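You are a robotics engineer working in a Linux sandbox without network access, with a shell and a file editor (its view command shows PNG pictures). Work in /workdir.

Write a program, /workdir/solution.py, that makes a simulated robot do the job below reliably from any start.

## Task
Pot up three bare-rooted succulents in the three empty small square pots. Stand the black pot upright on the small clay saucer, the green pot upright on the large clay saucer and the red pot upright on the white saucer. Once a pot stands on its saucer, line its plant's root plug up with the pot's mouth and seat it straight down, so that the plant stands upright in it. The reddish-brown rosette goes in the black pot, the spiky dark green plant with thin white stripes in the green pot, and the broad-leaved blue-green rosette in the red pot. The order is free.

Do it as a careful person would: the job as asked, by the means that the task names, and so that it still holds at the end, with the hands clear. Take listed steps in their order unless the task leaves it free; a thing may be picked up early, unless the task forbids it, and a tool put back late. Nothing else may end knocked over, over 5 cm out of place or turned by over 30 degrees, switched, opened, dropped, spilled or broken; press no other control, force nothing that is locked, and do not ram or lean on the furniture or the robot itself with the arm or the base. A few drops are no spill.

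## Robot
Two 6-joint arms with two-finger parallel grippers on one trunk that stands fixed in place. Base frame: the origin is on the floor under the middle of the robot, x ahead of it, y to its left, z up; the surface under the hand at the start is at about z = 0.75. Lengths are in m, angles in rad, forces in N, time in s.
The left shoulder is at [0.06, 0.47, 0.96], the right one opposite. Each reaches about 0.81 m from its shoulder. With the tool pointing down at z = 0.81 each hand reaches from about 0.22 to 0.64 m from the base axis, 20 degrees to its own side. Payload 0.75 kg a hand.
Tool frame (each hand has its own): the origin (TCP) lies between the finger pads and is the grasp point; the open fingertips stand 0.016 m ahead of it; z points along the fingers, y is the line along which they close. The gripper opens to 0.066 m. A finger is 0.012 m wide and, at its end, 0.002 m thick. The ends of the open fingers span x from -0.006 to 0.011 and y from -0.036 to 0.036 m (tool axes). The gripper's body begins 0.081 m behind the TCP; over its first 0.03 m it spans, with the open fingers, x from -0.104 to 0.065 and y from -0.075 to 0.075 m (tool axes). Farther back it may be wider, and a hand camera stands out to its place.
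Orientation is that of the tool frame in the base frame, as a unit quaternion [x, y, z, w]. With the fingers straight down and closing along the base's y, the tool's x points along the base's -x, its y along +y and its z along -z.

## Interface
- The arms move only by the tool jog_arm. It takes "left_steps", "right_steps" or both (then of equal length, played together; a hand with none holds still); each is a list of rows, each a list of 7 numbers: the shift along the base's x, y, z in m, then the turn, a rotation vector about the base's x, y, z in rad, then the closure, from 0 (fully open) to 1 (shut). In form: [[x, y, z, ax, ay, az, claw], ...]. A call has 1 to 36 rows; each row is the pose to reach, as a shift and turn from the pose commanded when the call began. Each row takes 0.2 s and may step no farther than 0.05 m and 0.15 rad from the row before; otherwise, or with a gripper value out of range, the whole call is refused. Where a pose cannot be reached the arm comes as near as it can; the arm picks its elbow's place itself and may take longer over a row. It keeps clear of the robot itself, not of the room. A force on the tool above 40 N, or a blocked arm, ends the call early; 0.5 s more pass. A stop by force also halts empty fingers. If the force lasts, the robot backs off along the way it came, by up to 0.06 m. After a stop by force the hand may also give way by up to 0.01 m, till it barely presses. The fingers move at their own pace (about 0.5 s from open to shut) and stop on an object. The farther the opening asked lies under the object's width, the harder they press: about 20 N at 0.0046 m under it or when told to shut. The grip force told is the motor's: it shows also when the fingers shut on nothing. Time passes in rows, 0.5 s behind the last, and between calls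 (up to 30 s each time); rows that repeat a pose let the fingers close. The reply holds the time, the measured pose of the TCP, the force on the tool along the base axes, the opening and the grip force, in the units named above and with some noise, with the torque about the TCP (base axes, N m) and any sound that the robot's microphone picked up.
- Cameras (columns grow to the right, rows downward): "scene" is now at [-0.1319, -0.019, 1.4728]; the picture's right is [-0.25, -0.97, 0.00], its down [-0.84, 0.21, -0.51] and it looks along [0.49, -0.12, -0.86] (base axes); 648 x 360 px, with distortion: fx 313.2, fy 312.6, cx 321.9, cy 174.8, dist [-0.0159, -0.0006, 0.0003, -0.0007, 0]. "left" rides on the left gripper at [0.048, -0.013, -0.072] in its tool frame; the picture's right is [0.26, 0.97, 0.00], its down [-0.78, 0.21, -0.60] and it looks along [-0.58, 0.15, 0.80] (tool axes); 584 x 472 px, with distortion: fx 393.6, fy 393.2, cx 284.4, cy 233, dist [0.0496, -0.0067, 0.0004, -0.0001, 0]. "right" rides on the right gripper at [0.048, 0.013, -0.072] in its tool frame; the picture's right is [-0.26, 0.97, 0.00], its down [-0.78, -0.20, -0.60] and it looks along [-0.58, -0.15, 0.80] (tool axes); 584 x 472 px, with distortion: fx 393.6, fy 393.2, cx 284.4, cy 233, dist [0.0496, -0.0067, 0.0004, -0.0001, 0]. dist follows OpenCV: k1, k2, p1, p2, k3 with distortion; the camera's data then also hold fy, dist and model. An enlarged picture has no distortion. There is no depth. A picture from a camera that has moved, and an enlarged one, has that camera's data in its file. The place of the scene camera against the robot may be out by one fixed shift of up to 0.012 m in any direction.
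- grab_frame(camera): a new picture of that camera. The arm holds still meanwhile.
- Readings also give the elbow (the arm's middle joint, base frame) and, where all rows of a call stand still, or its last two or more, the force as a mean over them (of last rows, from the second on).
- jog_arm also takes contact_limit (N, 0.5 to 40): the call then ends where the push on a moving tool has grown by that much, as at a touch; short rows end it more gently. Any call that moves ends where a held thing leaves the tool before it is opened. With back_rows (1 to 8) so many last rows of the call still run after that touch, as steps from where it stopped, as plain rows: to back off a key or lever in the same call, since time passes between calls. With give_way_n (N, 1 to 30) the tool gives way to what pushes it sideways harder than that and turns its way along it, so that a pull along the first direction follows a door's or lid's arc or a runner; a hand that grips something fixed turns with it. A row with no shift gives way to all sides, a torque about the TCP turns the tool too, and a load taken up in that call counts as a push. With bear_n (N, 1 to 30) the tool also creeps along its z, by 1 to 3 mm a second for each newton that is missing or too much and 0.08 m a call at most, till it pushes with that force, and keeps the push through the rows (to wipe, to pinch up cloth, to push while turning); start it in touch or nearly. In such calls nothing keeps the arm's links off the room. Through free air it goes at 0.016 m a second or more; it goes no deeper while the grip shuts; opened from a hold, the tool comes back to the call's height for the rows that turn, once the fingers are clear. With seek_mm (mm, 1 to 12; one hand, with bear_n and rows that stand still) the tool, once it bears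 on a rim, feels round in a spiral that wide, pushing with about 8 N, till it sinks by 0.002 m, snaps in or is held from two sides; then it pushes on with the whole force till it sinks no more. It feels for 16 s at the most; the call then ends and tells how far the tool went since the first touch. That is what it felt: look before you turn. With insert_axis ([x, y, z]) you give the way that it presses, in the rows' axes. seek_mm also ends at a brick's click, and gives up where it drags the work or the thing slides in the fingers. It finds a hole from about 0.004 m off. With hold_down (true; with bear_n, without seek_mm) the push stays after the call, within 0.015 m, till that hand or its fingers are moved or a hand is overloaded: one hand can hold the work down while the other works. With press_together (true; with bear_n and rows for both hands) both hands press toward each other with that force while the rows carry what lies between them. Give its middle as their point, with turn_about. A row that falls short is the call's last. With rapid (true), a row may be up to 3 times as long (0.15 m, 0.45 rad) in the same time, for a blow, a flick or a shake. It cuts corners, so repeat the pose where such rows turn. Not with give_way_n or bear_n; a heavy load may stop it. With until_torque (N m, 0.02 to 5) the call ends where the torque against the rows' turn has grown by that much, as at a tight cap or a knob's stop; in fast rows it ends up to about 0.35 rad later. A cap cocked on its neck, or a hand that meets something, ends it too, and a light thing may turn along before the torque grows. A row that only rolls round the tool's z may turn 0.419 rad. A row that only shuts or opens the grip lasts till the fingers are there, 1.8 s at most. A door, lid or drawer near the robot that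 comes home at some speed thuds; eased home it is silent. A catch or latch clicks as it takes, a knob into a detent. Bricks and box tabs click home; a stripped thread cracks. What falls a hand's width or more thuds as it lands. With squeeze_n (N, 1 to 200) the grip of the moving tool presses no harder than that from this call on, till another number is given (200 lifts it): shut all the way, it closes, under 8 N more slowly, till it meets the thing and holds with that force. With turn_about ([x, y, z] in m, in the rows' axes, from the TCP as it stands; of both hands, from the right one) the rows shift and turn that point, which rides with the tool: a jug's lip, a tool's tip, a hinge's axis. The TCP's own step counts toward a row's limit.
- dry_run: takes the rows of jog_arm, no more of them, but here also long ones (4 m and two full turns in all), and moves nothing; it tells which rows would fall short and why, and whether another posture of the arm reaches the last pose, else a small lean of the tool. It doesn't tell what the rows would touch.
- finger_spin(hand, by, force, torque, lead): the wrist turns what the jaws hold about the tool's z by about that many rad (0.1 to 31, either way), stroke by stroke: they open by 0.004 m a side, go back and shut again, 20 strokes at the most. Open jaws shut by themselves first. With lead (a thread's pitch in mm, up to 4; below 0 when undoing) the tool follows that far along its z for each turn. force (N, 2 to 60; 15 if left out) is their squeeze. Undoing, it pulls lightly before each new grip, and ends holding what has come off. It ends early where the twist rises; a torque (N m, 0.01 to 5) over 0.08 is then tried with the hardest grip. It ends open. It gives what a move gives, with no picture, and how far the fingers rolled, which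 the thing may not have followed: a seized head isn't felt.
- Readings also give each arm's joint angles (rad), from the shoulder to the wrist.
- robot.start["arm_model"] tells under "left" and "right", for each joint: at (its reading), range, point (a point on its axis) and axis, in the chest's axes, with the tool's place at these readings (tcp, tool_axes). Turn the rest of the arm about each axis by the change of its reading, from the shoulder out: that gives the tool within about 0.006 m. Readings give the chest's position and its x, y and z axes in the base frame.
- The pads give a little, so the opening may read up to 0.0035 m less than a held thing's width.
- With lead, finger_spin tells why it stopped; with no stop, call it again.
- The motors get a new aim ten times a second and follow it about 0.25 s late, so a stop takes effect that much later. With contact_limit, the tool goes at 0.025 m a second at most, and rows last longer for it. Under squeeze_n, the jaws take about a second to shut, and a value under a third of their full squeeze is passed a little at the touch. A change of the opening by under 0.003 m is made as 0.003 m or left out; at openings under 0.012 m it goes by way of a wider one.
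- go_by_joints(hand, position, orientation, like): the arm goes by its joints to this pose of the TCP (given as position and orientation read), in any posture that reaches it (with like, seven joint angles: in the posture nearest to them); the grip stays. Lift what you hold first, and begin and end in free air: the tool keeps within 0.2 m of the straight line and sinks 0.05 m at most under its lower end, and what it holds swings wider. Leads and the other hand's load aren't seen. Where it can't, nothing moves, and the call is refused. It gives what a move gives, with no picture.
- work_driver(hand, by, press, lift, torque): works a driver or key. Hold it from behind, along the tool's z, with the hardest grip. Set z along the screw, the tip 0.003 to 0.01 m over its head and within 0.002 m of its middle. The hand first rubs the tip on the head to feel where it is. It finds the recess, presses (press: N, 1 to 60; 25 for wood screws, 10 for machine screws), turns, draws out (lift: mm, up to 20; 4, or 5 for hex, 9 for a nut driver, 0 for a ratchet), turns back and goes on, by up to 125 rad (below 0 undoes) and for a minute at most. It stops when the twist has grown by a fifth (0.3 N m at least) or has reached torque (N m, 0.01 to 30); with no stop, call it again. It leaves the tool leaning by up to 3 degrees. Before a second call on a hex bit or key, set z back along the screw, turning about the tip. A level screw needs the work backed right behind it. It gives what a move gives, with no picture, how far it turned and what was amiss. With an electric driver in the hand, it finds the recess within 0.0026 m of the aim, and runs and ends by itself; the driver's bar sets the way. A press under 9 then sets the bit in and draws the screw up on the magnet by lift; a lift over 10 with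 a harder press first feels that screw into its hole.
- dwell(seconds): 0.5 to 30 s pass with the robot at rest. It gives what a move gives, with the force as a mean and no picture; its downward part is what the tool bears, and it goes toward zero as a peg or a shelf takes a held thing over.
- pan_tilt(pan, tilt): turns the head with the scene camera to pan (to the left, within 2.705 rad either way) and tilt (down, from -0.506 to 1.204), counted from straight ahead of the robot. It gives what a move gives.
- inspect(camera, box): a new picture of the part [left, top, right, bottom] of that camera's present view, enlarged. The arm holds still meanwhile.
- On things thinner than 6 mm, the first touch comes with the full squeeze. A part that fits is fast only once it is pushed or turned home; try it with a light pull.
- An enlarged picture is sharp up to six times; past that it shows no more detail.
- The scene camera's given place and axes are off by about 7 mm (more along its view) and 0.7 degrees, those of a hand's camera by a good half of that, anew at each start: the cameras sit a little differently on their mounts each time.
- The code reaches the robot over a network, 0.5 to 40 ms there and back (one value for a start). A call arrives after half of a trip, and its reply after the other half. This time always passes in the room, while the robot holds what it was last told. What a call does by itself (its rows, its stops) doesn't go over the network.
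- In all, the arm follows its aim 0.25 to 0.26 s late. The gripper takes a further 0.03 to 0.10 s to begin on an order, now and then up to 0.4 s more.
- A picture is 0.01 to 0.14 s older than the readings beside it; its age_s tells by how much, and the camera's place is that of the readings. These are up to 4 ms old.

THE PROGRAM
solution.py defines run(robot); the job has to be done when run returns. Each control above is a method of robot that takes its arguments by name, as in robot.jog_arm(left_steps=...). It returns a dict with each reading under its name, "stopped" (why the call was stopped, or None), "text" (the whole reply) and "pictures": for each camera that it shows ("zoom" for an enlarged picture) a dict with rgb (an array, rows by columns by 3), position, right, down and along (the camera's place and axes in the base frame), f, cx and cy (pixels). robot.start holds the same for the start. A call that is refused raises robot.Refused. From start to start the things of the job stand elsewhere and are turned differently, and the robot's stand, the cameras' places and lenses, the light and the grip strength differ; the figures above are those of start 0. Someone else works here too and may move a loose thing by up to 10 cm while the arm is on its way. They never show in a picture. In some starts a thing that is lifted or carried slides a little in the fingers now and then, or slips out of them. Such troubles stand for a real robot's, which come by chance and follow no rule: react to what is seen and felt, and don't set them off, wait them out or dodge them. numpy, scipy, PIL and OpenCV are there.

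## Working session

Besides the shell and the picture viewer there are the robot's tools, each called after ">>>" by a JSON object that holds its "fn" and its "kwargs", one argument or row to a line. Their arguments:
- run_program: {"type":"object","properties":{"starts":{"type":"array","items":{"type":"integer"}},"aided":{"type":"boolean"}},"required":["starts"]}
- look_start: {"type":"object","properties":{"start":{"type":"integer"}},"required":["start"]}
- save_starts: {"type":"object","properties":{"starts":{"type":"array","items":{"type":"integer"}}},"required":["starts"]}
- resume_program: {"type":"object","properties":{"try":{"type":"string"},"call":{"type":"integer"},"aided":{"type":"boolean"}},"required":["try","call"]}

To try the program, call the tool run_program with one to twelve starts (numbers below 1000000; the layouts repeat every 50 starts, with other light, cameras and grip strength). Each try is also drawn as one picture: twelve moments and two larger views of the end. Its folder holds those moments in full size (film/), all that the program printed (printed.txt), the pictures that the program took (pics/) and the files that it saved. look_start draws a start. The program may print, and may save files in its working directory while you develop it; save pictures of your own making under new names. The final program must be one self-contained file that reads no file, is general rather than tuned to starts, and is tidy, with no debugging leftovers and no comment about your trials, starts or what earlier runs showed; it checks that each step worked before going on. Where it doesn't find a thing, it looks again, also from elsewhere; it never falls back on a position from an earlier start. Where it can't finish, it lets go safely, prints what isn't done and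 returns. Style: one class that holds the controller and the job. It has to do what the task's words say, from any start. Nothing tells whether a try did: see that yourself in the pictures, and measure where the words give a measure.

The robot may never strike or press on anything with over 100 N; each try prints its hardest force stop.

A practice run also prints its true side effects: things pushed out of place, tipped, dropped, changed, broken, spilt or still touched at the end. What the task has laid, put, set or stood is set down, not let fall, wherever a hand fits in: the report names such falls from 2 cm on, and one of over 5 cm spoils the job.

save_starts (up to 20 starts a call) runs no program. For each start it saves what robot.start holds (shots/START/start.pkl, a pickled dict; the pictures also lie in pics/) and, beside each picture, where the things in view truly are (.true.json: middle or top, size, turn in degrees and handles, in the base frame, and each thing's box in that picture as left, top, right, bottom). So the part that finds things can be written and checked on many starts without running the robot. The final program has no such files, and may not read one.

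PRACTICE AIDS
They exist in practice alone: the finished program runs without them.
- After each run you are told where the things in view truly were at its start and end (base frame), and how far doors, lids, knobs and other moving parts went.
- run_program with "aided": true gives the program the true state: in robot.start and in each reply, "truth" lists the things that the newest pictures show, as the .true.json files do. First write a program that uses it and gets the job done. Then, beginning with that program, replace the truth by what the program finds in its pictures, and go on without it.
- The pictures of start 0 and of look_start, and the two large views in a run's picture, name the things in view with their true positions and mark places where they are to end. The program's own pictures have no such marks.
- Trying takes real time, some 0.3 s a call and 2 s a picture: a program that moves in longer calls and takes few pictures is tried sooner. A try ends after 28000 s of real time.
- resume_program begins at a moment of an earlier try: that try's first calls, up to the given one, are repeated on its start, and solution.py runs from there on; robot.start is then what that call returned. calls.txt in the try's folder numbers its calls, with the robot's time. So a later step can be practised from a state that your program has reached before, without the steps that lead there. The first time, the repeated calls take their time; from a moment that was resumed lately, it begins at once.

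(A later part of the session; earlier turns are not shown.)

```bash
cd /workdir; cat src/c_vision.py; cat dev/mk.py
```

```text
# ---------------------------------------------------------------------------- pictures

def prepare(camera, picture):
    """A picture as an undistorted view: its log colours, with NaN for what is not seen, and its
    fine texture free of shading."""
    matrix = np.array([[picture["f"], 0, picture["cx"]],
                       [0, picture.get("fy", picture["f"]), picture["cy"]], [0, 0, 1]])
    colour = np.log(cv2.GaussianBlur(picture["rgb"].astype(np.float32), (0, 0), 0.8) + 12)
    distortion = np.asarray(picture.get("dist", np.zeros(5)), float)
    source, _ = cv2.initUndistortRectifyMap(matrix, distortion, None, matrix,
                                            colour.shape[1::-1], cv2.CV_32FC2)
    axes = np.column_stack([picture["right"], picture["down"], picture["along"]])
    colour = sample(colour, source)
    grey = np.nan_to_num(colour.mean(axis=2), nan=4)
    texture = np.uint8(np.clip(128 + 250 * (grey - cv2.GaussianBlur(grey, (0, 0), 6)), 0, 255))
    return SimpleNamespace(camera=camera, matrix=matrix, colour=colour, texture=texture,
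                           pose=frame(picture["position"], Rotation.from_matrix(axes).as_matrix()))


def sample(image, pixels):
    """The image's values at any array of pixel positions."""
    flat = pixels.reshape(-1, 2).astype(np.float32)
    rows = np.resize(flat, (len(flat) // 1024 + 1, 1024, 2))
    values = cv2.remap(image, rows, None, cv2.INTER_LINEAR, borderValue=(np.nan,) * 3)
    return values.reshape(-1, *image.shape[2:])[:len(flat)].reshape(
        *pixels.shape[:-1], *image.shape[2:])


def project(view, points):
    """The pixels of points given in the camera's frame."""
    return points @ view.matrix[:2].T / np.maximum(points[..., 2:], 0.01)


def paint(image, view, parts, value=1):
    """Fill the convex parts, given in the camera's frame, in an image."""
    for pixels in project(view, parts[parts[..., 2].max(axis=1) > 0.02]):
        cv2.fillConvexPoly(image, cv2.convexHull(np.int32(pixels * 16)), value, shift=4)


def outline(view, thing, pose, spacing=2.5 * MM):
    """Points of a thing, in its own frame, that lie on its outline when it stands at this pose
    in the camera's frame; with the inward step of 1 mm in pixels, and the tint of each."""
    mask = np.zeros(view.colour.shape[:2], np.float32)
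    found = []
    for tint, parts in thing.layers:
        placed = carry(pose, parts)
        paint(mask, view, placed)
        pixels = project(view, placed).astype(np.float32)
        hulls = [cv2.convexHull(part, returnPoints=False).ravel() + k * len(part)
                 for k, part in enumerate(pixels)]
        first, second = np.concatenate(hulls), np.concatenate([np.roll(h, -1) for h in hulls])
        corners, pixels = parts.reshape(-1, 3), pixels.reshape(-1, 2)
        sides = corners[second] - corners[first]
        ends = np.r_[0, np.cumsum(np.linalg.norm(sides, axis=1))]
        way = np.interp(np.arange(spacing / 2, ends[-1], spacing), ends, np.arange(len(ends)))
        side = way.astype(int)
        points = corners[first[side]] + sides[side] * (way - side)[:, None]
        along = (pixels[second] - pixels[first])[side]
        seen = carry(pose, points)
        scale = view.matrix[0, 0] * MM / np.maximum(seen[:, 2:], 0.02)
        inward = along[:, ::-1] * [-1, 1] / (np.linalg.norm(along, axis=1)[:, None] + 1e-9)
        beside = project(view, seen) - inward * np.maximum(1.2 * scale, 2)
        keep = ~(sample(mask, beside) > 0.5) & (points[:, 2] > view.hidden_below)
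        behind = np.nan_to_num(sample(view.backdrop, beside)) * bool(thing.support or thing.held_by)
        tints = np.where(behind.any(axis=1)[:, None] & (tint is not SHADE), -behind, tint)
        found.append((points[keep], (inward * scale)[keep], tints[keep]))
    return [np.concatenate(column) for column in zip(*found)]


def contrast(colour, pixels, inward, tints, gap):
    """How much more of the tint there is inside than outside, gap mm to either side."""
    step = inward * np.maximum(gap, 1 / np.linalg.norm(inward, axis=-1, keepdims=True))
    return ((sample(colour, pixels + step) - sample(colour, pixels - step)) * tints).sum(axis=-1)


def find_edges(colour, pixels, inward, tints, reach):
    """For each outline point, the mm inward to the clearest edge within reach, and its contrast."""
    offsets = np.linspace(-reach, reach, 25)
    lines = pixels + offsets[:, None, None] * inward
    profile = np.mean([contrast(colour, lines + k * inward[:, ::-1] * [-1, 1], inward, tints, 0.6)
                       for k in (-0.7, 0, 0.7)], axis=0)
    hidden = np.isnan(profile[8:17]).any(axis=0)
    profile = np.nan_to_num(profile)
    best = np.argmax(profile * np.exp(-0.5 * (offsets[:, None] / reach) ** 2), axis=0).clip(1, 23)
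    before, peak, after = (profile[best + k, np.arange(len(best))] for k in (-1, 0, 1))
    fine = np.clip((after - before) / np.maximum(2 * (2 * peak - before - after), 1e-6), -1, 1)
    return offsets[best] + fine * reach / 12, np.where(hidden, np.nan, peak)


def search(view, thing, pose, spread, widths=(1.2, 0.5, 0.2)):
    """Try ever closer scatters of poses round a thing's pose, as far as that is uncertain.  Gives
    the one at which its outline fits best, and how well.  All is in the camera's frame."""
    variances, axes = np.linalg.eigh(spread)
    root, best, score, found = axes * np.sqrt(np.abs(variances)), np.zeros(6), -np.inf, pose
    for width in widths:
        points, inward, tints = outline(view, thing, found, 4 * MM)
        if not len(points):
            break
        draws = best + width * SCATTER
        twists, lever = ((draws - best) @ root.T)[:, None], points @ found[:3, :3].T
        moves = twists[..., :3] + np.cross(twists[..., 3:], lever)
        pixels = project(view, found[:3, 3] + lever + moves)
        gap = max(1.0, 0.3 * np.std(moves[..., :2]) / MM)
        values = contrast(view.colour, pixels, inward, tints, gap).clip(-0.5, 1)
        scores = np.nansum(values, axis=1) / (np.isfinite(values).sum(axis=1) + 15)
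        scores -= 0.008 * np.sum(draws ** 2, axis=1)
        score, best = scores.max(), draws[scores.argmax()]
        found = nudge(pose, root @ best)
    return found, score


def landmarks(view, thing, pose):
    """The corners in the texture of a thing at this pose in the camera's frame: their pixels,
    and the points of the thing that they show."""
    parts = [part for _, layer in thing.layers for part in carry(pose, layer)]
    mask = np.zeros(view.colour.shape[:2], np.uint8)
    for part in parts:
        paint(mask, view, part[None])
    mask = cv2.erode(mask * np.isfinite(view.colour[..., 0]), np.ones((9, 9), np.uint8))
    corners = cv2.goodFeaturesToTrack(view.texture, 250, 0.01, 7, mask=mask, blockSize=5)
    pixels = np.zeros((0, 2), np.float32) if corners is None else corners[:, 0]
    rays = np.c_[pixels, np.ones(len(pixels))] @ np.linalg.inv(view.matrix).T
    depth = np.full(len(rays), np.inf)
    for part in parts:
        planes = ConvexHull(part).equations
        slopes = rays @ planes[:, :3].T
        enters = np.where(slopes < 0, -planes[:, 3] / slopes, 0).max(axis=1)
        leaves = np.where(slopes > 0, -planes[:, 3] / slopes, np.inf).min(axis=1)
        depth = np.where(enters < leaves, np.minimum(depth, enters), depth)
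    hit = np.isfinite(depth)
    return pixels[hit], carry(inverse(pose), rays[hit] * depth[hit, None])


def consensus(view, points, pixels, tolerance):
    """The pose that brings most of a thing's points to their pixels, and how many."""
    if len(points) >= MIN_MARKS:
        pixels = pixels.astype(float)
        solved, axis, shift, agree = cv2.solvePnPRansac(
            points, pixels, view.matrix, None, iterationsCount=3000, reprojectionError=tolerance,
            confidence=0.9999, flags=cv2.SOLVEPNP_AP3P)
        if solved:
            axis, shift = cv2.solvePnPRefineLM(points[agree], pixels[agree], view.matrix, None,
                                               axis, shift)
            return frame(shift.ravel(), turn(axis.ravel())), len(agree)
    return np.eye(4), 0


def flow(view, before, pixels, points, half=8, reach=80):
    """A thing's pose in the camera's frame by its landmarks in an earlier texture, and how many
    of them agree on it."""
    old, new = (np.pad(image, half + reach, constant_values=128)
                for image in (before, view.texture))
    size, found = 2 * half + 1, []
    for x, y in pixels.astype(int):
        scores = cv2.matchTemplate(new[y:, x:][:size + 2 * reach, :size + 2 * reach],
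                                   old[y + reach:, x + reach:][:size, :size], cv2.TM_CCOEFF_NORMED)
        found.append(np.add(cv2.minMaxLoc(scores)[3], (x - reach, y - reach)))
    pose, count = consensus(view, points, np.array(found), 4)
    for _ in range(2 * bool(count)):
        guess = np.float32(project(view, carry(pose, points)))
        found = cv2.calcOpticalFlowPyrLK(before, view.texture, pixels, guess, winSize=(13, 13),
                                         maxLevel=0, flags=cv2.OPTFLOW_USE_INITIAL_FLOW)[0]
        pose, count = consensus(view, points, found, 2)
    return pose, count
import sys,glob
src=''.join(open(f).read() for f in sorted(glob.glob('/workdir/src/*.py'),key=lambda f:f.replace('b2','bz').replace('b1','by')))
open('/workdir/dev/core.py','w').write(src+open('/workdir/dev/hooks.py').read())
if len(sys.argv)>1: open('/workdir/solution.py','w').write(src if sys.argv[1]=='final' else src+open('/workdir/dev/hooks.py').read()+open(sys.argv[1]).read())
import symtable,builtins,ast
text=open('/workdir/solution.py').read(); top=symtable.symtable(text,'s','exec'); have={s.get_name() for s in top.get_symbols() if s.is_assigned() or s.is_imported() or s.is_namespace()}|set(dir(builtins))
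def walk(t):
    for s in t.get_symbols():
        if s.is_global() and s.is_referenced() and s.get_name() not in have: print('UNDEFINED',s.get_name(),t.get_name())
    for c in t.get_children(): walk(c)
walk(top)
tree=ast.parse(src); cls=[n for n in tree.body if isinstance(n,ast.ClassDef) and n.name=='Potter'][0]
attrs={n.name for n in cls.body if isinstance(n,ast.FunctionDef)}|{n.attr for n in ast.walk(cls) if isinstance(n,ast.Attribute) and isinstance(n.ctx,ast.Store)}
for n in ast.walk(cls):
    if isinstance(n,ast.Attribute) and isinstance(n.value,ast.Name) and n.value.id=='self' and n.attr not in attrs: print('NO ATTRIBUTE',n.attr,n.lineno)
```

```bash
cd /workdir; sed -n 1,340p src/d_class.py
```

```text
class Potter:
    """The controller of both arms, what is known of the scene, and the job."""

    def __init__(self, robot):
        self.robot = robot
        self.state, self.covariance = np.zeros(0), np.zeros((0, 0))
        self.errors = {"scene": self.unknowns([0.009] * 3 + [0.012] * 3)}
        self.arms = {hand: self.new_arm(hand) for hand in SIDES}
        saucers, pots, plants = zip(*(self.new_set(*entry) for entry in SETS))
        self.things, self.jobs = saucers + pots + plants, pots + plants
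        self.overview, self.handled, self.failed = None, (), []
        self.read(robot.start)

    def unknowns(self, spread):
        """Add unknowns with this uncertainty to the filter; gives their indices."""
        first = len(self.state)
        self.state = np.r_[self.state, np.zeros(len(spread))]
        self.covariance = np.pad(self.covariance, (0, len(spread)))
        indices = np.arange(first, len(self.state))
        self.loosen(indices, spread)
        return indices

    def loosen(self, indices, spread):
        self.covariance[indices, indices] += np.square(spread)

    def new_arm(self, hand):
        model, chest = self.robot.start["arm_model"][hand], self.robot.start["chest position"]
        axes = np.array(model["axis"])[JOINTS]
        links = SimpleNamespace(
            points=np.array(model["point"])[JOINTS] + chest, zero=np.array(model["at"])[JOINTS],
            axes=axes / np.linalg.norm(axes, axis=1)[:, None],
            tool=frame(np.add(model["tcp"], chest),
                       Rotation.from_matrix(np.transpose(model["tool_axes"])).as_matrix()))
        self.errors[hand] = self.unknowns([0.004] * 3 + [0.006] * 3)
        arm = SimpleNamespace(name=hand, links=links, angles=links.zero, slack=np.zeros(6),
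                              claw=0.0, opening=OPEN, load=None, errors=self.unknowns(ASKEW))
        arm.mount = inverse(links.tool) @ prepare(hand, self.robot.start["pictures"][hand]).pose
        arm.fingers = self.new_thing("fingers", [(GREY, finger_parts(OPEN))], held_by=arm)
        return arm

    def new_thing(self, name, layers, **more):
        """A thing has layers of convex parts, front to back, and looks the same after a turn by
        its period.  Its pose is its base, in the frame of the tool that holds it or else of the
        robot, changed by its unknowns.  It belongs on the floor of its support."""
        points = np.vstack([parts.reshape(-1, 3) for _, parts in layers])
        thing = SimpleNamespace(
            name=name, layers=layers, middle=points.mean(axis=0), top=points[:, 2].max(),
            points=np.vstack([points, (points + np.roll(points, 1, axis=0)) / 2]),
            radius=np.hypot(*points[:, :2].T).max(), period=0, support=None, held_by=None,
            base=np.eye(4), known=False, leafy=False, marks=None, errors=self.unknowns(np.zeros(6)))
        vars(thing).update(more)
        return thing

    def new_set(self, saucer, pot, plant):
        name, tint, hue, shape, floor = saucer
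        saucer = self.new_thing(name, [(tint, shape)], hue=hue, floor=floor)
        name, tint, hue = pot
        pot = self.new_thing(name, [(SHADE, MOUTH), (tint, POT)], hue=hue, floor=POT_FLOOR,
                             period=np.pi / 2, support=saucer, grips=POT_GRIPS)
        name, tint, hue, foliage, holds = plant
        plant = self.new_thing(name, [(tint, foliage), (SOIL, PLUG)], hue=hue, leafy=True,
                               period=2 * np.pi, support=pot, grips=holds)
        saucer.kin = pot.kin = plant.kin = saucer.name
        return saucer, pot, plant

    # ---------------------------------------------------------------------- what is known

    def tool(self, arm, state=None):
        state = self.state if state is None else state
        return kinematics(arm.links, arm.angles + state[arm.errors])[0]

    def pose(self, thing, state=None):
        state = self.state if state is None else state
        pose = nudge(thing.base, state[thing.errors])
        return self.tool(thing.held_by, state) @ pose if thing.held_by else pose

    def eye(self, view, state=None):
        """The true pose of the camera that took a view."""
        state = self.state if state is None else state
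        pose = nudge(view.pose, state[self.errors[view.camera]])
        return self.tool(self.arms[view.camera], state) @ pose if view.camera in SIDES else pose

    def distance(self, view, thing):
        return np.linalg.norm(carry(self.pose(thing), thing.middle) - self.eye(view)[:3, 3])

    def seat(self, thing):
        """Where a thing belongs, turned as its support is."""
        support = self.pose(thing.support)
        return upright(support[:3, 3] + thing.support.floor * UP, heading(support))

    def in_place(self, thing):
        """Whether a thing stands upright where it belongs, and so does its support."""
        if not (thing.known and thing.support):
            return thing.known
        x, y, z = self.pose(thing)[:3, 3] - self.seat(thing)[:3, 3]
        return (self.in_place(thing.support) and np.hypot(x, y) < 0.3 * thing.support.radius
                and z < 0.007 and lean(self.pose(thing)) < 0.15)

    def hidden_below(self, thing):
        """The height in a thing's frame below which its outline is of no use: the part of a
        plug that is in its pot, or the roots of the fingers."""
        if thing.name == "fingers":
            return -0.02
        if thing.leafy and thing.support.known:
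            x, y, z = self.pose(thing)[:3, 3] - self.pose(thing.support)[:3, 3]
            if np.hypot(x, y) < 0.02 and lean(self.pose(thing)) < LYING:
                return POT_HEIGHT - z
        return -1.0

    def assume(self, thing, pose, spread, held_by=None):
        """Forget what was known of a thing's pose and start again from this one."""
        thing.base = inverse(self.tool(held_by)) @ pose if held_by else pose
        thing.held_by, thing.known = held_by, True
        self.state[thing.errors] = 0
        self.covariance[thing.errors] = self.covariance[:, thing.errors] = 0
        self.loosen(thing.errors, spread)

    def linearise(self, view, thing, state):
        """A thing's pose in the camera's frame, the unknowns on which that depends, and the
        twist that each of them gives it."""
        arms = {arm.name: arm.errors for arm in (self.arms.get(view.camera), thing.held_by) if arm}
        indices = np.concatenate([self.errors[view.camera], thing.errors, *arms.values()])
        states = np.vstack([state, state + 1e-5 * np.eye(len(state))[indices]])
        pose, *others = [inverse(self.eye(view, s)) @ self.pose(thing, s) for s in states]
        return pose, indices, np.array([between(pose, other) for other in others]).T / 1e-5

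    # ---------------------------------------------------------------------------- seeing

    def picture(self, camera, box=None):
        if box is None:
            reply = self.robot.grab_frame(camera=camera)
        else:
            reply = self.robot.inspect(camera=camera, box=[int(edge) for edge in box])
        view = prepare(camera, reply["pictures"][camera if box is None else "zoom"])
        if camera in SIDES:
            view.pose = self.arms[camera].mount
            self.loosen(self.arms[camera].errors, JITTER)
        return view

    def close_up(self, thing):
        """An enlarged view of the scene camera round the place where a thing should be."""
        view = self.overview
        middle = carry(inverse(self.eye(view)) @ self.pose(thing), thing.middle * 0.8)
        size = np.array(view.colour.shape[1::-1])
        half = size / size[1] * (thing.radius + 0.045) * view.matrix[0, 0] / middle[2]
        centre = np.clip(project(view, middle), half, size - half)
        return self.picture("scene", np.r_[centre - half, centre + half])

    def surroundings(self, view, thing):
        """The view as it bears on one thing: without what the hands and nearer things cover,
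        and with a backdrop that holds the tint of the saucers that lie behind it."""
        to_camera = inverse(self.eye(view))
        mask = np.zeros(view.colour.shape[:2], np.uint8)
        backdrop = np.zeros_like(view.colour)
        for arm in self.arms.values():
            if thing is not arm.fingers:
                paint(mask, view, carry(to_camera @ self.tool(arm), finger_parts(arm.opening)))
            if arm.name != view.camera:
                paint(mask, view, carry(to_camera @ self.tool(arm), PALM))
        for other in self.things:
            if other is thing or not other.known:
                continue
            nearer = self.distance(view, other) < self.distance(view, thing)
            hides = other.held_by or other.support and nearer
            for tint, parts in other.layers:
                if parts[..., 2].max() > self.hidden_below(other):
                    parts = carry(to_camera @ self.pose(other), parts)
                    if hides:
                        paint(mask, view, parts)
                    else:
                        paint(backdrop, view, parts, tint * (other.support is None))
        mask = cv2.dilate(mask, np.ones((9, 9) if view.camera in SIDES else (3, 3), np.uint8))
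        colour = np.where(mask[..., None] > 0, np.float32(np.nan), view.colour)
        return SimpleNamespace(matrix=view.matrix, colour=colour, backdrop=backdrop,
                               texture=view.texture, hidden_below=self.hidden_below(thing))

    def match(self, view, thing, doubt=0):
        """Fit a thing's outline to a view, with some doubt added to the filter's covariance.
        Gives the filter after that, the number of outline points, how many of them are seen, and
        the share of those that lie on an edge."""
        covariance = self.covariance + doubt
        result = SimpleNamespace(state=self.state, covariance=covariance, points=0, seen=0, fit=0)
        middle = carry(inverse(self.eye(view)) @ self.pose(thing), thing.middle)
        size = np.array(view.colour.shape[1::-1])
        margin = thing.radius * view.matrix[0, 0] / max(middle[2], 0.03)
        if middle[2] < 0.03 or np.any(np.abs(project(view, middle) - size / 2) > size / 2 + margin):
            return result
        pose, indices, twists = self.linearise(view, thing, self.state)
        scene, prior = self.surroundings(view, thing), covariance[np.ix_(indices, indices)]
        start, _ = search(scene, thing, pose, twists @ prior @ twists.T)
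        state = self.state
        for reach in (5, 3.5, 2.5, 2):
            pose, indices, twists = self.linearise(view, thing, state)
            start = pose if reach < 5 else start
            points, inward, tints = outline(scene, thing, start)
            pixels = project(view, carry(start, points))
            offsets, strength = find_edges(scene.colour, pixels, inward, tints, reach)
            result.points, result.seen = len(points), int(np.isfinite(strength).sum())
            good = strength > 0.15
            if good.sum() < 12:
                return result
            edges, inward = (pixels + offsets[:, None] * inward)[good], inward[good]
            points, normals = points[good], inward / np.sum(inward ** 2, axis=1)[:, None]

            def misses(at):
                return np.sum((project(view, carry(at, points)) - edges) * normals, axis=1)

            miss = misses(pose)
            slopes = np.array([misses(nudge(pose, twist)) - miss for twist in 1e-5 * np.eye(6)])
            slopes = slopes.T / 1e-5 @ twists
            miss -= slopes @ (state - self.state)[indices]
            trust = np.minimum(strength[good] / 0.6, 1) / (0.8 + 0.8 / np.sum(inward ** 2, axis=1))
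            left = offsets[good]
            for _ in range(4):
                weights = trust / (1 + (2 * left / reach) ** 2) ** 2
                information = slopes.T @ (slopes * weights[:, None])
                gain = covariance[:, indices] @ np.linalg.inv(
                    np.eye(len(indices)) + information @ prior)
                change = -gain @ slopes.T @ (weights * miss)
                left = miss + slopes @ change[indices]
            state = self.state + change
        covariance = covariance - gain @ information @ covariance[indices]
        result.state, result.covariance = state, (covariance + covariance.T) / 2
        result.fit = np.sum(np.minimum(strength[good] / 0.4, 1) * (np.abs(left) < 1)) / result.seen
        return result

    def track(self, view, thing, doubt=None):
        """Update the filter from a thing's outline, if it is seen about where it should be.  A
        doubt is taken up only where it explains the view clearly better."""
        result = self.match(view, thing)
        if doubt is not None:
            other = self.match(view, thing, doubt)
            if other.fit * other.seen > 1.05 * result.fit * result.seen + 3:
                result = other
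        if result.fit < MIN_FIT or result.seen < MIN_SEEN:
            return False
        self.state, self.covariance = result.state, result.covariance
        return True

    def doubt(self, arm, thing):
        """The covariance of a mishap: a held thing has slid and swung between the fingertips; or
        else the thing has shifted, and the arm is not as it was thought to be."""
        root = np.zeros((len(self.state), 12))
        if thing.held_by:
            lever, across = thing.base[:3, 3] - [0, 0, FINGERTIP], np.array([0, 1, 0])
            root[thing.errors, :6] = np.diag(2 * SLIDE)
            root[thing.errors, 6] = 0.12 * np.r_[np.cross(across, lever), across]
            root[thing.errors[:3], 7] = 0.005 * thing.base[:3, 2]
        else:
            root[thing.errors, :6], root[arm.errors, 6:] = np.diag(3 * SHIFT), np.diag(0.3 * ASKEW)
        return root @ root.T

    def follow(self, view, thing):
        """Move a held thing as its landmarks have moved; gives how many of them were found."""
        pose, count = flow(view, *thing.marks)
        to_tool = inverse(self.tool(thing.held_by))
        pose = to_tool @ self.eye(view) @ pose
        jump = between(to_tool @ self.pose(thing), pose)
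        shift, angle = np.linalg.norm(jump[:3]), np.linalg.norm(jump[3:])
        if count < MIN_MARKS or shift > 0.03 or angle > 0.6:
            return 0
        self.state[thing.errors] = between(thing.base, pose)
        self.loosen(thing.errors, 0.2 * np.repeat([shift, angle], 3))
        return count

    def look(self, view, but=None):
        """Track all that is near in a view of a hand's camera; gives the names of those seen."""
        self.track(view, self.arms[view.camera].fingers)
        near = sorted((self.distance(view, item), k) for k, item in enumerate(self.things)
                      if item.known and item is not but)
        return [self.things[k].name for distance, k in near
                if distance < 0.3 and self.track(view, self.things[k])]

    def watch(self, arm, thing, *others):
        """Look with a hand's camera and insist on seeing one thing.  That and some others may have
        shifted a little.  Gives the names of all else that was seen."""
        view = self.picture(arm.name)
        followed = thing.held_by and thing.leafy and self.follow(view, thing) >= SURE_MARKS
        for item in others if followed else (thing, *others):
            self.loosen(item.errors, SLIDE if item.held_by else SHIFT)
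        seen = self.look(view, but=thing)
        if not (followed or self.track(view, thing, self.doubt(arm, thing))):
            raise Setback(f"the {thing.name} is not where it should be")
        if thing.leafy:
            pose = inverse(self.eye(view)) @ self.pose(thing)
            thing.marks = view.texture, *landmarks(self.surroundings(view, thing), thing, pose)
        return seen

    # --------------------------------------------------------------------------- finding

    def hues(self, view, height):
        """A map of the work area at some height: how the hue there differs from the table's."""
        pixels = project(view, carry(inverse(self.eye(view)), AREA + height * UP))
        hues = sample(view.colour, pixels) @ HUES
        return hues - np.nanmedian(hues, axis=(0, 1))

    def spots(self, view, thing, height):
        """Free places where a view shows a patch of a thing's hue, clearest first."""
        misses = self.hues(view, height) - thing.hue
        misses /= [0.05 + 0.2 * abs(thing.hue[0]), 0.06, 0.5]
        patch = np.nan_to_num(np.exp(-0.5 * np.sum(misses ** 2, axis=-1)))
        inner, outer = (ndimage.gaussian_filter(patch, share * thing.radius / CELL)
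                        for share in (0.45, 1.2))
        score = inner - 0.7 * outer
        peaks = (score == ndimage.maximum_filter(score, 9)) & (score > 0.03)
        taken = [self.pose(other)[:3, 3] for other in self.things
                 if other.known and other.kin != thing.kin]
        return [spot for spot in AREA[peaks][np.argsort(-score[peaks])]
                if all(np.hypot(*(spot - place)[:2]) > 0.035 for place in taken)][:7]

    def ground(self, thing, spot):
        """The point on which a thing rests at a spot: on the floor of a support, or the table."""
        while thing.support:
            thing = thing.support
            foot = self.pose(thing)[:3, 3]
            if thing.known and np.hypot(*(spot - foot)[:2]) < 0.6 * thing.radius:
                return np.r_[spot[:2], foot[2] + thing.floor]
        return spot

    def guesses(self, view, thing):
        """Where a thing may be, likeliest first: where it was, on its seat, then upright and then
        lying wherever a view shows its hue.  Gives a view of the place, a pose, its uncertainty,
        and whether the place is a new one."""
        def detail():
            return self.close_up(thing) if view.camera == "scene" else view

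        seats = []
        if thing.known:
            pose, near = self.pose(thing), detail()
            yield near, pose, STEADY, False
            if thing.support:
                yield near, pose, TOTTERING, False
                seats = [self.seat(thing)[:3, 3]] * thing.support.known
        wide = 0.006 + thing.radius / 5
        for tilt in (0, FALLEN) if thing.support else (0,):
            height = carry(stances(thing, np.zeros(3), tilt)[0], thing.middle)[2]
            for spot in seats * (tilt == 0) + self.spots(view, thing, height):
                poses = stances(thing, self.ground(thing, spot), tilt)
                spread = np.r_[wide, wide, 0.0003, 0.002, 0.002, 0.2 * bool(thing.period)]
```

```bash
cd /workdir; sed -n 340,670p src/d_class.py; cat dev/hooks.py dev/x4.py; head -c 1500 src/b1_leaves.py
```

```text
                spread = np.r_[wide, wide, 0.0003, 0.002, 0.002, 0.2 * bool(thing.period)]
                spread[2:] += tilt * np.array([0.002, 0.1, 0.1, 0])
                self.assume(thing, poses[0], spread)
                near = detail()
                for pose in self.likeliest(near, thing, poses, spread):
                    yield near, pose, spread, True

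    def likeliest(self, view, thing, poses, spread):
        """The few poses at which a thing's outline roughly fits a view best."""
        scene, to_camera = self.surroundings(view, thing), inverse(self.eye(view))
        root = np.kron(np.eye(2), to_camera[:3, :3]) * spread
        scores = [search(scene, thing, to_camera @ pose, root @ root.T, [1])[1] for pose in poses]
        return [poses[k] for k in np.argsort(scores)[::-1][:2 + len(poses) // 40]]

    def find(self, view, thing):
        """Settle on the first guess at a thing's pose that is sure, or else on the best.  At a new
        place half of its outline must be in sight, and fit clearly better if it is to lie there."""
        best, least = None, MIN_FIT
        for near, pose, spread, new in self.guesses(view, thing):
            self.assume(thing, pose, spread)
            result = self.match(near, thing)
            score = result.fit - 0.08 * (new and lean(pose) > LYING)
            within = self.pose(thing, result.state)[0, 3] < AREA[..., 0].max()
            if within and result.seen >= max(MIN_SEEN, new * result.points / 2) and score > least:
                best, least = (near, pose, spread), score + 0.05
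                if result.fit > (SURE_LEAFY_FIT if thing.leafy else SURE_FIT):
                    break
        if best:
            self.assume(thing, *best[1:])
        thing.known = bool(best) and self.track(best[0], thing)

    def look_round(self):
        """Look with the hands' cameras for what the scene camera does not show."""
        for arm in self.arms.values():
            for y in np.multiply(SIDES[arm.name], LOOKOUTS):
                if not all(thing.known for thing in self.things):
                    self.travel(arm, frame([0.3, y, 0.98], pointing(0, -0.25)))
                    view = self.picture(arm.name)
                    self.look(view)
                    for thing in self.things:
                        if not thing.known:
                            self.find(view, thing)
            self.park(arm)

    def survey(self):
        """Take the arms out of the way and bring all things up to date.  Those just handled, and
        those that the overview does not show where they were, get a closer look."""
        for arm in self.arms.values():
            self.park(arm)
        if self.overview is None:
            self.read(self.robot.pan_tilt(pan=0.0, tilt=0.93))
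        self.overview = self.picture("scene")
        for thing in self.things:
            if (thing.name in self.handled or not thing.known
                    or self.match(self.overview, thing).fit < MIN_FIT):
                self.find(self.overview, thing)
        self.handled = ()
        self.look_round()

    # ---------------------------------------------------------------------------- moving

    def read(self, reply):
        """Take over the readings of a reply."""
        for hand, arm in self.arms.items():
            axes = Rotation.from_quat(reply[hand + "_orientation"]).as_matrix()
            angles = joint_angles(arm.links, frame(reply[hand + "_position"], axes),
                                  np.array(reply[hand + "_joint angles"])[JOINTS])
            moved, arm.angles = angles - arm.angles, angles
            play, _ = self.friction(arm, angles)
            arm.slack = np.clip(arm.slack - moved, -play, play)
            self.loosen(arm.errors, DRIFT * np.sqrt(np.abs(moved).max()))
            arm.opening = reply[hand + "_gripper_width"]
            arm.fingers.layers = [(GREY, finger_parts(arm.opening))]

    @staticmethod
    def friction(arm, angles):
        """How far each joint trails its command, and how far it sags below it.  At the shoulder
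        both grow with the arm's reach."""
        reach = np.linalg.norm(kinematics(arm.links, angles)[0][:2, 3] - arm.links.points[0, :2])
        return (np.array([0.002, 0.007 + 0.029 * reach, 0.006, 0.0015, 0.003, 0.002]),
                np.array([0, 0.05 * reach, 0, 0, 0, 0]))

    def jog(self, arm, rows, **options):
        steps = [[*map(float, row), arm.claw] for row in rows]
        reply = self.robot.jog_arm(**{arm.name + "_steps": steps}, **options)
        self.read(reply)
        if reply["stopped"]:
            arm.slack = np.zeros(6)
            raise Setback(f"the {arm.name} arm was stopped: {reply['stopped']}")

    def move(self, arm, goal, step=0.028):
        """Go in a straight line to a pose, with the slack of each joint taken up on the way."""
        offsets = self.state[arm.errors]
        path = [arm.angles + offsets] * 2
        for pose in line(arm.links, self.tool(arm), goal, step):
            path.append(joint_angles(arm.links, pose, path[-1]))
        path = np.array(path + path[-1:]) - offsets
        aims, slacks = [arm.angles + arm.slack], [arm.slack]
        for k, angles in enumerate(path):
            ahead = path[min(k + 3, len(path) - 1)] - path[max(k - 1, 0)]
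            change = np.sign(ahead) * self.friction(arm, angles)[0] - slacks[-1]
            slacks.append(slacks[-1] + np.clip(change, -0.025, 0.025) * (np.abs(ahead) > 0.0008))
            aims.append(angles + slacks[-1])
        poses = [kinematics(arm.links, aim - self.friction(arm, aim)[1])[0] for aim in aims]
        for first in range(0, len(poses) - 1, 30):
            last = min(first + 30, len(poses) - 1)
            arm.slack = arm.slack + aims[last] - aims[first]
            self.jog(arm, [between(poses[first], pose) for pose in poses[first + 1:last + 1]])
            arm.slack += 0.7 * (slacks[last] - arm.slack)

    def settle(self, arm, goal, tolerance=1.5 * MM):
        """Go slowly to a pose and correct what is left."""
        for _ in range(4):
            self.move(arm, goal, 0.012)
            if np.linalg.norm(between(self.tool(arm), goal)[:3]) < tolerance:
                break

    def room(self, poses, load=None, but=()):
        """The least distance from the table and the things of a gripper at these poses, with a
        load (points in the tool's frame) if any."""
        parts = [*finger_parts(OPEN), *PALM] + ([] if load is None else [load])
        height = min(carry(pose, np.vstack(parts))[:, 2].min() for pose in poses) - TABLE
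        points = [carry(inverse(pose) @ self.pose(thing), thing.points) for thing in self.things
                  if thing.known and not thing.held_by and thing.name not in but for pose in poses]
        return min(height, gap(parts, np.vstack(points))) if points else height

    def travel(self, arm, goal):
        """Go up, across and down to a pose, no higher than it takes to clear the things."""
        start = self.tool(arm)
        load = arm.load and carry(inverse(start) @ self.pose(arm.load), arm.load.points)
        for height in np.arange(min(start[2, 3], goal[2, 3]), TABLE + 0.3, 0.01):
            ends = [shifted(pose, UP * max(height - pose[2, 3], 0)) for pose in (start, goal)]
            if self.room(line(arm.links, *ends, 0.03), load) > 0.02:
                break
        for last, pose in zip((start, *ends), (*ends, goal)):
            if not np.allclose(last, pose):
                self.move(arm, pose)

    def park(self, arm):
        side = SIDES[arm.name]
        goal = frame([0.33, 0.44 * side, 1.03], pointing(-0.1 * side))
        if np.abs(between(self.tool(arm), goal)).max() > 0.1:
            self.travel(arm, goal)

    def grip(self, arm, claw):
        arm.claw = claw
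        self.jog(arm, np.zeros((8 if claw else 4, 6)), squeeze_n=SQUEEZE)

    # --------------------------------------------------------------------------- the job

    def clearings(self, thing):
        """The bare places on the table, each with the cost of taking a thing by way of it."""
        def reach(arm, place):
            axes = pointing(bearing(arm.links, frame(place)), 0.45)
            return min(strain(arm.links, frame(place + 0.05 * UP, axes)), 2)

        bare = np.all(np.abs(self.hues(self.overview, 0)) < [0.09, 0.07, 0.5], axis=-1)
        width = ndimage.distance_transform_edt(np.pad(bare, 1))[1:-1, 1:-1] * CELL
        seat = self.seat(thing)[:3, 3]
        arm = min(self.arms.values(), key=lambda arm: reach(arm, seat))
        return [(frame(place), DETOUR + reach(arm, place) + 3 * np.linalg.norm(place - seat))
                for place in AREA[::6, ::6][width[::6, ::6] > 0.04]]

    def effort(self, arm, pose, approach, but):
        """How awkward and how cramped it is for an arm to come to a pose."""
        cost = strain(arm.links, pose)
        if cost == np.inf:
            return cost
        room = self.room([backed(pose, back) for back in (0, 0.03, 0.06)], but=but)
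        return cost + strain(arm.links, approach) + 3 * np.exp(-room / 0.006 if room > 0 else np.inf)

    def improve(self, plan, thing, sites, seating):
        """A plan, or a cheaper one that stands a thing on one of some sites: on its seat, or else
        on the table.  A plan has an arm, a grip, and the turn that the thing gets at the site."""
        origin = self.pose(thing)
        holds = RIGHTING_GRIPS if lean(origin) > LYING else thing.grips
        for (number, (grip, cost)), arm in product(enumerate(holds), self.arms.values()):
            key, pick = (thing.name, arm.name, number), origin @ grip
            cost += 0.3 * self.failed.count(key)
            if cost < plan.cost:
                cost += self.effort(arm, pick, backed(pick, 0.11, under=0.03), [thing.name])
            for site, total in sorted(sites, key=lambda entry: entry[1]):
                if total + cost >= plan.cost:
                    break
                spin = bearing(arm.links, site) - heading(site @ grip)
                if seating and thing.leafy:
                    spin -= wrap(spin, thing.support.period)
                place = spun(site, spin) @ grip
                total += cost + self.effort(arm, place, shifted(place, 0.07 * UP),
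                                            [thing.name] + [thing.support.name] * seating)
                if total < plan.cost:
                    plan = SimpleNamespace(cost=total, arm=arm, thing=thing, grip=grip, key=key,
                                           origin=origin, site=site, spin=spin, seating=seating)
        return plan

    def choose(self):
        """The best next move, if there is one.  A thing that has fallen over, or that is hard to
        take straight to its seat, is first stood on a bare place."""
        plan = SimpleNamespace(cost=np.inf)
        ready = [thing for thing in self.jobs
                 if thing.known and self.in_place(thing.support) and not self.in_place(thing)]
        for thing in ready:
            if lean(self.pose(thing)) < LYING:
                plan = self.improve(plan, thing, [(self.seat(thing), 0)], seating=True)
        for thing in ready:
            if plan.cost > DETOUR:
                plan = self.improve(plan, thing, self.clearings(thing), seating=False)
        return plan if plan.cost < np.inf else None

    def pick(self, plan):
        arm, thing = plan.arm, plan.thing
        clear = thing.top - plan.grip[2, 3] + FINGERTIP + 0.012
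        self.travel(arm, backed(self.pose(thing) @ plan.grip, clear + 0.04, under=0.03))
        for back in (clear, clear - 0.008, 0):
            self.watch(arm, thing)
            self.settle(arm, backed(self.pose(thing) @ plan.grip, back))
        self.watch(arm, thing)
        self.grip(arm, 1.0)
        if not NARROWEST < arm.opening < WIDEST:
            raise Setback(f"the fingers did not close on the {thing.name}")
        self.assume(thing, self.pose(thing), SLIDE if thing.leafy else STEADY, arm)
        arm.load = thing
        self.move(arm, shifted(self.tool(arm), 0.015 * UP), 0.012)
        self.watch(arm, thing)

    def over(self, arm, site, height):
        """The tool's pose that holds its load upright this high over a site."""
        return shifted(site, height * UP) @ inverse(self.pose(arm.load)) @ self.tool(arm)

    def release(self, arm, site):
        """Open the hand, with the load taken to stand at a site, and draw it back.  Fingertips that
        catch in a pot's mouth are lifted out of it first."""
        thing, pose = arm.load, self.pose(arm.load)
        self.grip(arm, 0.0)
        if arm.opening < OPEN - 0.006:
            self.grip(arm, 1.0)
            self.move(arm, shifted(self.tool(arm), 0.005 * UP), 0.008)
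            self.grip(arm, 0.0)
        arm.load = None
        self.assume(thing, upright([*pose[:2, 3], site[2, 3]], heading(pose)), STEADY)
        self.move(arm, backed(self.tool(arm), thing.top - 0.02), 0.012)

    def place(self, plan):
        arm, thing, support = plan.arm, plan.thing, plan.thing.support

        def goal(height):
            return self.over(arm, spun(self.seat(thing), plan.spin), height)

        rim = support.top - support.floor
        beside = (inverse(goal(0)) @ self.tool(arm))[1, 3]
        self.travel(arm, backed(goal(rim + 0.025), 0, aside=np.copysign(0.06, beside)))
        seen = self.watch(arm, thing, support)
        self.travel(arm, goal(rim + 0.015))
        seen += self.watch(arm, thing, support)
        view = self.close_up(support)
        seen += [item.name for item in (support.support, support, thing)
                 if item and not item.leafy and self.track(view, item)]
        if support.name not in seen:
            raise Setback(f"the {support.name} is not where it was")
        self.settle(arm, goal(rim + 0.006))
        self.watch(arm, thing)
        if thing.leafy:
            self.settle(arm, goal(rim - 0.008))
            self.watch(arm, thing)
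            tips = carry(goal(0), finger_parts(arm.opening))[..., 2].min()
            end = max(self.seat(thing)[2, 3] + rim + 2 * MM - tips, 0)
        else:
            end = -MM
        self.move(arm, goal(end + 0.006), 0.008)
        self.move(arm, goal(end), 0.008)
        self.release(arm, self.seat(thing))

    def put_down(self, arm, site):
        """Set a hand's load down on the table."""
        self.travel(arm, self.over(arm, site, 0.02))
        with suppress(Setback):
            self.watch(arm, arm.load)
        with suppress(Setback):
            self.move(arm, self.over(arm, site, 0.006), 0.008)
            self.move(arm, self.over(arm, site, -MM), 0.008)
        self.release(arm, site)

    def back_out(self, plan):
        """After a setback: put back what the hand still holds, or else open it and draw it back."""
        arm = plan.arm
        if arm.load and arm.opening > NARROWEST:
            self.put_down(arm, plan.origin)
        elif arm.load:
            self.release(arm, plan.origin)
        else:
            self.grip(arm, 0.0)
            self.move(arm, backed(self.tool(arm), 0.07))
        self.loosen(arm.errors, 0.2 * ASKEW)

    def work(self):
        """Make one move after another, each from a fresh look at how things stand."""
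        plan = None
        for moves_left in reversed(range(MOVES)):
            try:
                if plan:
                    self.failed.append(plan.key)
                    self.back_out(plan)
                    plan = None
                self.survey()
                plan = self.choose() if moves_left > 2 else None
                if plan is None:
                    break
                self.handled = (plan.thing.name, plan.thing.support.name)
                self.pick(plan)
                if plan.seating:
                    self.place(plan)
                else:
                    self.put_down(plan.arm, spun(plan.site, plan.spin))
                plan = None
            except (Setback, self.robot.Refused) as setback:
                print(f"Setback: {setback}")
        for thing in self.jobs:
            if not self.in_place(thing):
                print(f"Not done: the {thing.name} does not stand in the {thing.support.name}")


def run(robot):
    Potter(robot).work()


import pickle
TRUE = {'small clay saucer': 'plant saucer', 'large clay saucer': 'clay saucer', 'white saucer': 'white saucer', 'black pot': 'red houseleek nursery pot',
        'green pot': 'zebra haworthia nursery pot', 'red pot': 'blue echeveria nursery pot', 'reddish rosette': 'red houseleek', 'spiky plant': 'zebra haworthia', 'blue-green rosette': 'blue echeveria'}
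OFF = {'red houseleek': (-.0015, .0015), 'zebra haworthia': (-.002, .0006), 'blue echeveria': (-.0024, .0043)}
def true_pose(t):
    R = turn(np.radians(t['yaw'])*UP)
    return frame(np.r_[t['centre'][:2], t['foot_top_z'][0]] + R @ [*OFF.get(t['name'], (0, 0)), 0], R)
class Tap:
    """records every call and reply"""
    def __init__(s, robot):
        s.robot, s.start, s.Refused, s.calls, s.truth = robot, robot.start, robot.Refused, [], {}
        s.note(robot.start)
    def note(s, r):
        for t in r.get('truth', []):
            if 'centre' in t and t['name'] in TRUE.values(): s.truth[t['name']] = dict(t, call=len(s.calls))
    def __getattr__(s, name):
        def call(**kw):
            r = getattr(s.robot, name)(**kw); s.note(r); q = dict(r)
            if q.get('pictures'): q['pictures'] = {k: dict(p, rgb=cv2.imencode('.png', p['rgb'])[1]) for k, p in q['pictures'].items()}
            s.calls.append((name, kw, q))
            if r.get('stopped'): print('   STOP', len(s.calls), r['stopped'][:90])
            return r
        return call
    def save(s): pickle.dump((dict(s.start), s.calls), open('tap.pkl', 'wb'))
np.set_printoptions(precision=1, suppress=True, linewidth=200)
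def mmdeg(t): return np.r_[t[:3]*1e3, np.degrees(t[3:])]


class Spy(Potter):
    """logs the estimate against the truth, and draws what was matched"""
    def __init__(s, robot):
        s.log = open('log.txt', 'w'); s.shots = {}; s.notes = []; Potter.__init__(s, robot)
    def say(s, *a): print(len(s.robot.calls), *a, file=s.log, flush=True)
    def err(s, t, state=None):
        tr = s.robot.truth.get(TRUE.get(t.name))
        if not tr: return ''
        T = true_pose(tr); P = s.pose(t, state); e = P[:3, 3] - T[:3, 3]
        return '[%.1f %.1f %.1f|%.0f|t%.0f/%d]' % (*(e*1e3), np.degrees(wrap(heading(P)-heading(T), t.period)) if t.period else 0, np.degrees(lean(P)), tr['tilt'])
    def picture(s, camera, box=None):
        v = Potter.picture(s, camera, box); v.call = len(s.robot.calls)
        v.im = np.uint8(255*((np.exp(np.nan_to_num(v.colour[..., ::-1], nan=3))-12).clip(0, 255)/255)**.7).copy(); v.n = 0; return v
    def match(s, v, t, *d):
        r = Potter.match(s, v, t, *d)
        if r.seen:
            s.say('   ', v.camera, v.call, t.name + '?'*len(d), r.seen, '%.2f' % r.fit, s.err(t, r.state))
            T = inverse(s.eye(v, r.state)) @ s.pose(t, r.state); sc = s.surroundings(v, t); pts = outline(sc, t, T)[0]; c = (0, 255, 255) if r.fit >= MIN_FIT else (255, 0, 255)
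            for u in project(v, carry(T, pts)): cv2.circle(v.im, tuple(np.int32(u.clip(-999, 9999)*16)), 12, c, -1, cv2.LINE_AA, 4)
            v.n += 1; cv2.putText(v.im, '%d %s %d %.2f' % (v.call, t.name, r.seen, r.fit), (4, 14*v.n), 0, .45, c); cv2.imwrite('v%03d.jpg' % v.call, v.im)
        return r
    def move(s, arm, goal, step=0.028):
        d = between(s.tool(arm), goal)
        try: Potter.move(s, arm, goal, step)
        finally: s.say('  move', arm.name, mmdeg(d)[:3], 'err', mmdeg(between(goal, s.tool(arm))), 'w %.1f' % (arm.opening*1e3))
    def grip(s, arm, claw):
        Potter.grip(s, arm, claw); s.say('GRIP', claw, '%.1f' % (arm.opening*1e3))
    def tell(s, tag, p):
        s.say(tag, p.thing.name, p.arm.name, 'cost %.2f' % p.cost, 'side %.0f pitch %.2f' % (np.degrees(heading(p.grip)) % 360, np.pi-lean(p.grip)), 'rel yaw %.0f' % np.degrees(wrap(heading(s.pose(p.thing) @ p.grip)-bearing(p.arm.links, s.pose(p.thing)))), s.robot.truth.get(TRUE[p.thing.name]))
    def back_out(s, p): s.tell('BACKOUT', p); Potter.back_out(s, p)
    def release(s, arm, site):
        t = arm.load; s.say('RELEASE', s.robot.truth.get(TRUE[t.name]), 'estdrop %.1f tips %.1f' % ((s.pose(t)[2, 3]-site[2, 3])*1e3, (carry(s.tool(arm), finger_parts(arm.opening))[..., 2].min()-site[2, 3])*1e3-54.5)); Potter.release(s, arm, site)
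    def pick(s, p): s.tell('PICK', p); Potter.pick(s, p)
    def place(s, p): s.tell('PLACE', p); Potter.place(s, p); s.tell('PLACED', p)
    def survey(s, *a):
        s.say('SURVEY'); Potter.survey(s, *a); s.say('FOUND', *[t.name + (s.err(t) if t.known else ' MISSING') for t in s.things])
def run(robot):
    robot = Tap(robot); p = Spy(robot)
    try: p.work()
    finally: robot.save()
def leaves(profile, table):
    """A convex part for each leaf.  A leaf has a base, a tip, half its width and thickness, its
    roll in degrees and its sag; the profile gives its girth at three places along it."""
    parts, angle = [], np.arange(6)[:, None] * np.pi / 3
    for leaf in np.array(table.split(), float).reshape(-1, 10):
        base, tip, (width, thickness, roll, sag) = leaf[:3], leaf[3:6], leaf[6:]
        along = (tip - base) / np.linalg.norm(tip - base)
        across = turn(along * np.radians(roll)) @ np.cross(UP, along) / np.hypot(*along[:2])
        face = np.cross(along, across)
        ring = np.cos(angle) * across * width + np.sin(angle) * face * thickness
        parts.append(np.vstack([base, tip] + [
            base + (tip - base) * at - face * sag * 4 * at * (1 - at) + ring * girth
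            for at, girth in profile]))
    return np.array(parts) * MM


HOUSELEEK = leaves([(0.25, 0.75), (0.55, 1), (0.8, 0.8)], """
     -2.8  -0.5  62.0  29.0 -10.9  64.2   5.9   3.4   -4   3.4
      1.0  -5.1  59.8   9.3 -27.6  67.7   6.0   3.7   -6   0.5
     -0.5  -1.9  60.8  13.7  24.9  68.0   5.9   3.7    2   2.9
      3.0   0.4  59.9  26.1   4.4  68.9   5.2   3.3    8   1.4
      0.5  -0.6  61.7  -7.1 -30.6  69.0   6.2   3.5   -7   3.0
     -0.7  -2.3  61.6 -11.6  26.8  70.2   6.3   3.1    7   3.4
     -0.4  -0.9  61.0 -24.9 -10.9  71.0   6.3   3.5    0   1.9
      3.9  -4.3  61.6  20.8 -17.1  72.9   5.9   3.7    1   0.9
     -0.3   6.0  60.5  -1.2  23.8  73.1 
```

```bash
cd /workdir; cat dev/replay.py; ls runs | tail -15; tail -40 runs/039_start150/log.txt | cut -c1-200; cat runs/039_start150/printed.txt
```

```text
"""python3 dev/replay.py RUN first last squeeze : writes solution.py that repeats these calls"""
import sys,glob,pickle
run=glob.glob('/workdir/runs/'+sys.argv[1])[0]; a,b=int(sys.argv[2]),int(sys.argv[3]); sq=float(sys.argv[4])
st,calls=pickle.load(open(run+'/tap.pkl','rb'))
L=[]
for n in range(a,b+1):
    name,kw,r=calls[n-1]; kw=dict(kw)
    if 'squeeze_n' in kw: kw['squeeze_n']=sq
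    L.append((n,name,kw))
open('/workdir/solution.py','w').write('import numpy as np\nL=%r\n'%L+'''
def run(robot):
    for n,name,kw in L:
        r=getattr(robot,name)(**kw)
        if name!='jog_arm': continue
        h='left' if 'left_steps' in kw else 'right'
        out='%d w%.1f f%.1f %s'%(n,r[h+'_gripper_width']*1e3,r[h+'_finger_force'],(r['stopped'] or '')[:60])
        for t in r.get('truth', []):
            if t['name'] in NAMES: out += ' | %s y%.0f t%.0f f%.0f' % (np.round(np.array(t['centre'])*1e3), t['yaw'], t['tilt'], t['foot_top_z'][0]*1e3)
        print(out)
NAMES='''+repr(sys.argv[5:] or ['blue echeveria'])+'\n')
037_start121
037_start123
038_start108
039_start150
039_start151
039_start152
039_start153
039_start154
039_start155
039_start156
039_start157
039_start158
039_start159
039_start160
039_start161
243     left 243 fingers 64 1.00 
243     left 243 reddish rosette 97 0.78 [4.4 1.5 -0.1|-0|t2/0]
243     left 243 spiky plant 205 0.22 [120.1 188.0 -11.0|-79|t0/0]
243     left 243 spiky plant 155 0.11 [134.1 174.8 -11.0|148|t0/0]
243     left 243 spiky plant 215 0.21 [146.7 107.0 13.2|-142|t82/0]
243     left 243 spiky plant 255 0.21 [171.8 104.8 6.1|-127|t75/0]
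243     left 243 spiky plant 221 0.27 [92.4 196.2 14.1|-43|t77/0]
243     left 243 spiky plant 239 0.20 [141.9 106.7 12.7|20|t86/0]
243     left 243 spiky plant 161 0.26 [159.7 99.1 12.2|20|t78/0]
243     left 243 spiky plant 145 0.44 [131.3 448.4 7.9|-157|t80/0]
243     left 243 spiky plant 88 0.42 [164.9 493.9 8.0|168|t78/0]
243     left 243 spiky plant 138 0.51 [132.9 442.4 9.3|-76|t90/0]
243     left 243 spiky plant 75 0.46 [202.4 378.7 13.5|-99|t77/0]
243     left 243 spiky plant 80 0.58 [195.2 314.5 16.8|-145|t90/0]
244   move left [ 27.7 318.   50.6] err [-2.6 -0.9  2.2 -0.  -0.1  0. ] w 65.9
245   move right [-31.   80.2 -54.5] err [-0.9 -1.2 -2.2 -0.5  0.3 -0.1] w 65.9
246     right 246 fingers 67 1.00 
246     right 246 spiky plant 67 0.60 [138.6 -287.1 10.4|153|t77/0]
246     right 246 spiky plant 71 0.62 [138.5 -286.6 9.7|-123|t77/0]
246     right 246 spiky plant 80 0.61 [137.9 -287.1 7.6|49|t74/0]
246     right 246 spiky plant 78 0.50 [138.4 -289.3 14.1|-46|t76/0]
246     right 246 spiky plant 70 0.51 [140.0 -296.0 11.5|-24|t81/0]
247   move right [  0.9 241.2   2.2] err [ 1.6  0.5 -1.  -0.2  0.1 -0.1] w 65.9
248     right 248 fingers 67 1.00 
248     right 248 spiky plant 48 0.35 [148.2 111.8 -11.0|-46|t0/0]
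248     right 248 spiky plant 47 0.39 [150.0 111.5 -11.0|168|t0/0]
248     right 248 spiky plant 279 0.23 [21.6 8.2 -2.5|32|t0/0]
248     right 248 spiky plant 275 0.36 [7.3 2.9 -2.5|114|t0/0]
248     right 248 spiky plant 69 0.60 [185.5 87.5 13.2|72|t75/0]
248     right 248 spiky plant 119 0.41 [161.8 65.9 16.1|-133|t84/0]
248     right 248 spiky plant 67 0.62 [165.2 73.7 13.8|70|t94/0]
248     right 248 spiky plant 71 0.51 [209.8 96.8 7.4|-80|t77/0]
248     right 248 spiky plant 68 0.50 [209.3 95.8 7.4|60|t79/0]
248     right 248 spiky plant 62 0.34 [120.0 9.5 6.6|-34|t89/0]
248     right 248 spiky plant 77 0.37 [133.2 8.0 6.3|120|t87/0]
248     right 248 spiky plant 75 0.38 [134.9 10.0 8.4|-59|t89/0]
248     right 248 spiky plant 49 0.39 [106.9 6.8 9.3|143|t86/0]
248     right 248 spiky plant 84 0.30 [96.3 14.0 6.6|-163|t92/0]
249   move right [  28.3 -320.5   51. ] err [-0.9  0.3  1.6  0.4  0.3  0. ] w 65.9
249 FOUND white saucer[-6.3 -0.1 -0.5|0|t0/0] large clay saucer[-2.4 1.4 0.5|0|t1/0] small clay saucer[1.4 2.0 0.6|0|t1/0] red pot[-6.6 0.3 -0.0|-1|t1/0] green pot[-2.3 0.7 1.2|-0|t1/0] black pot[3.9 
Not done: the spiky plant does not stand in the green pot
```

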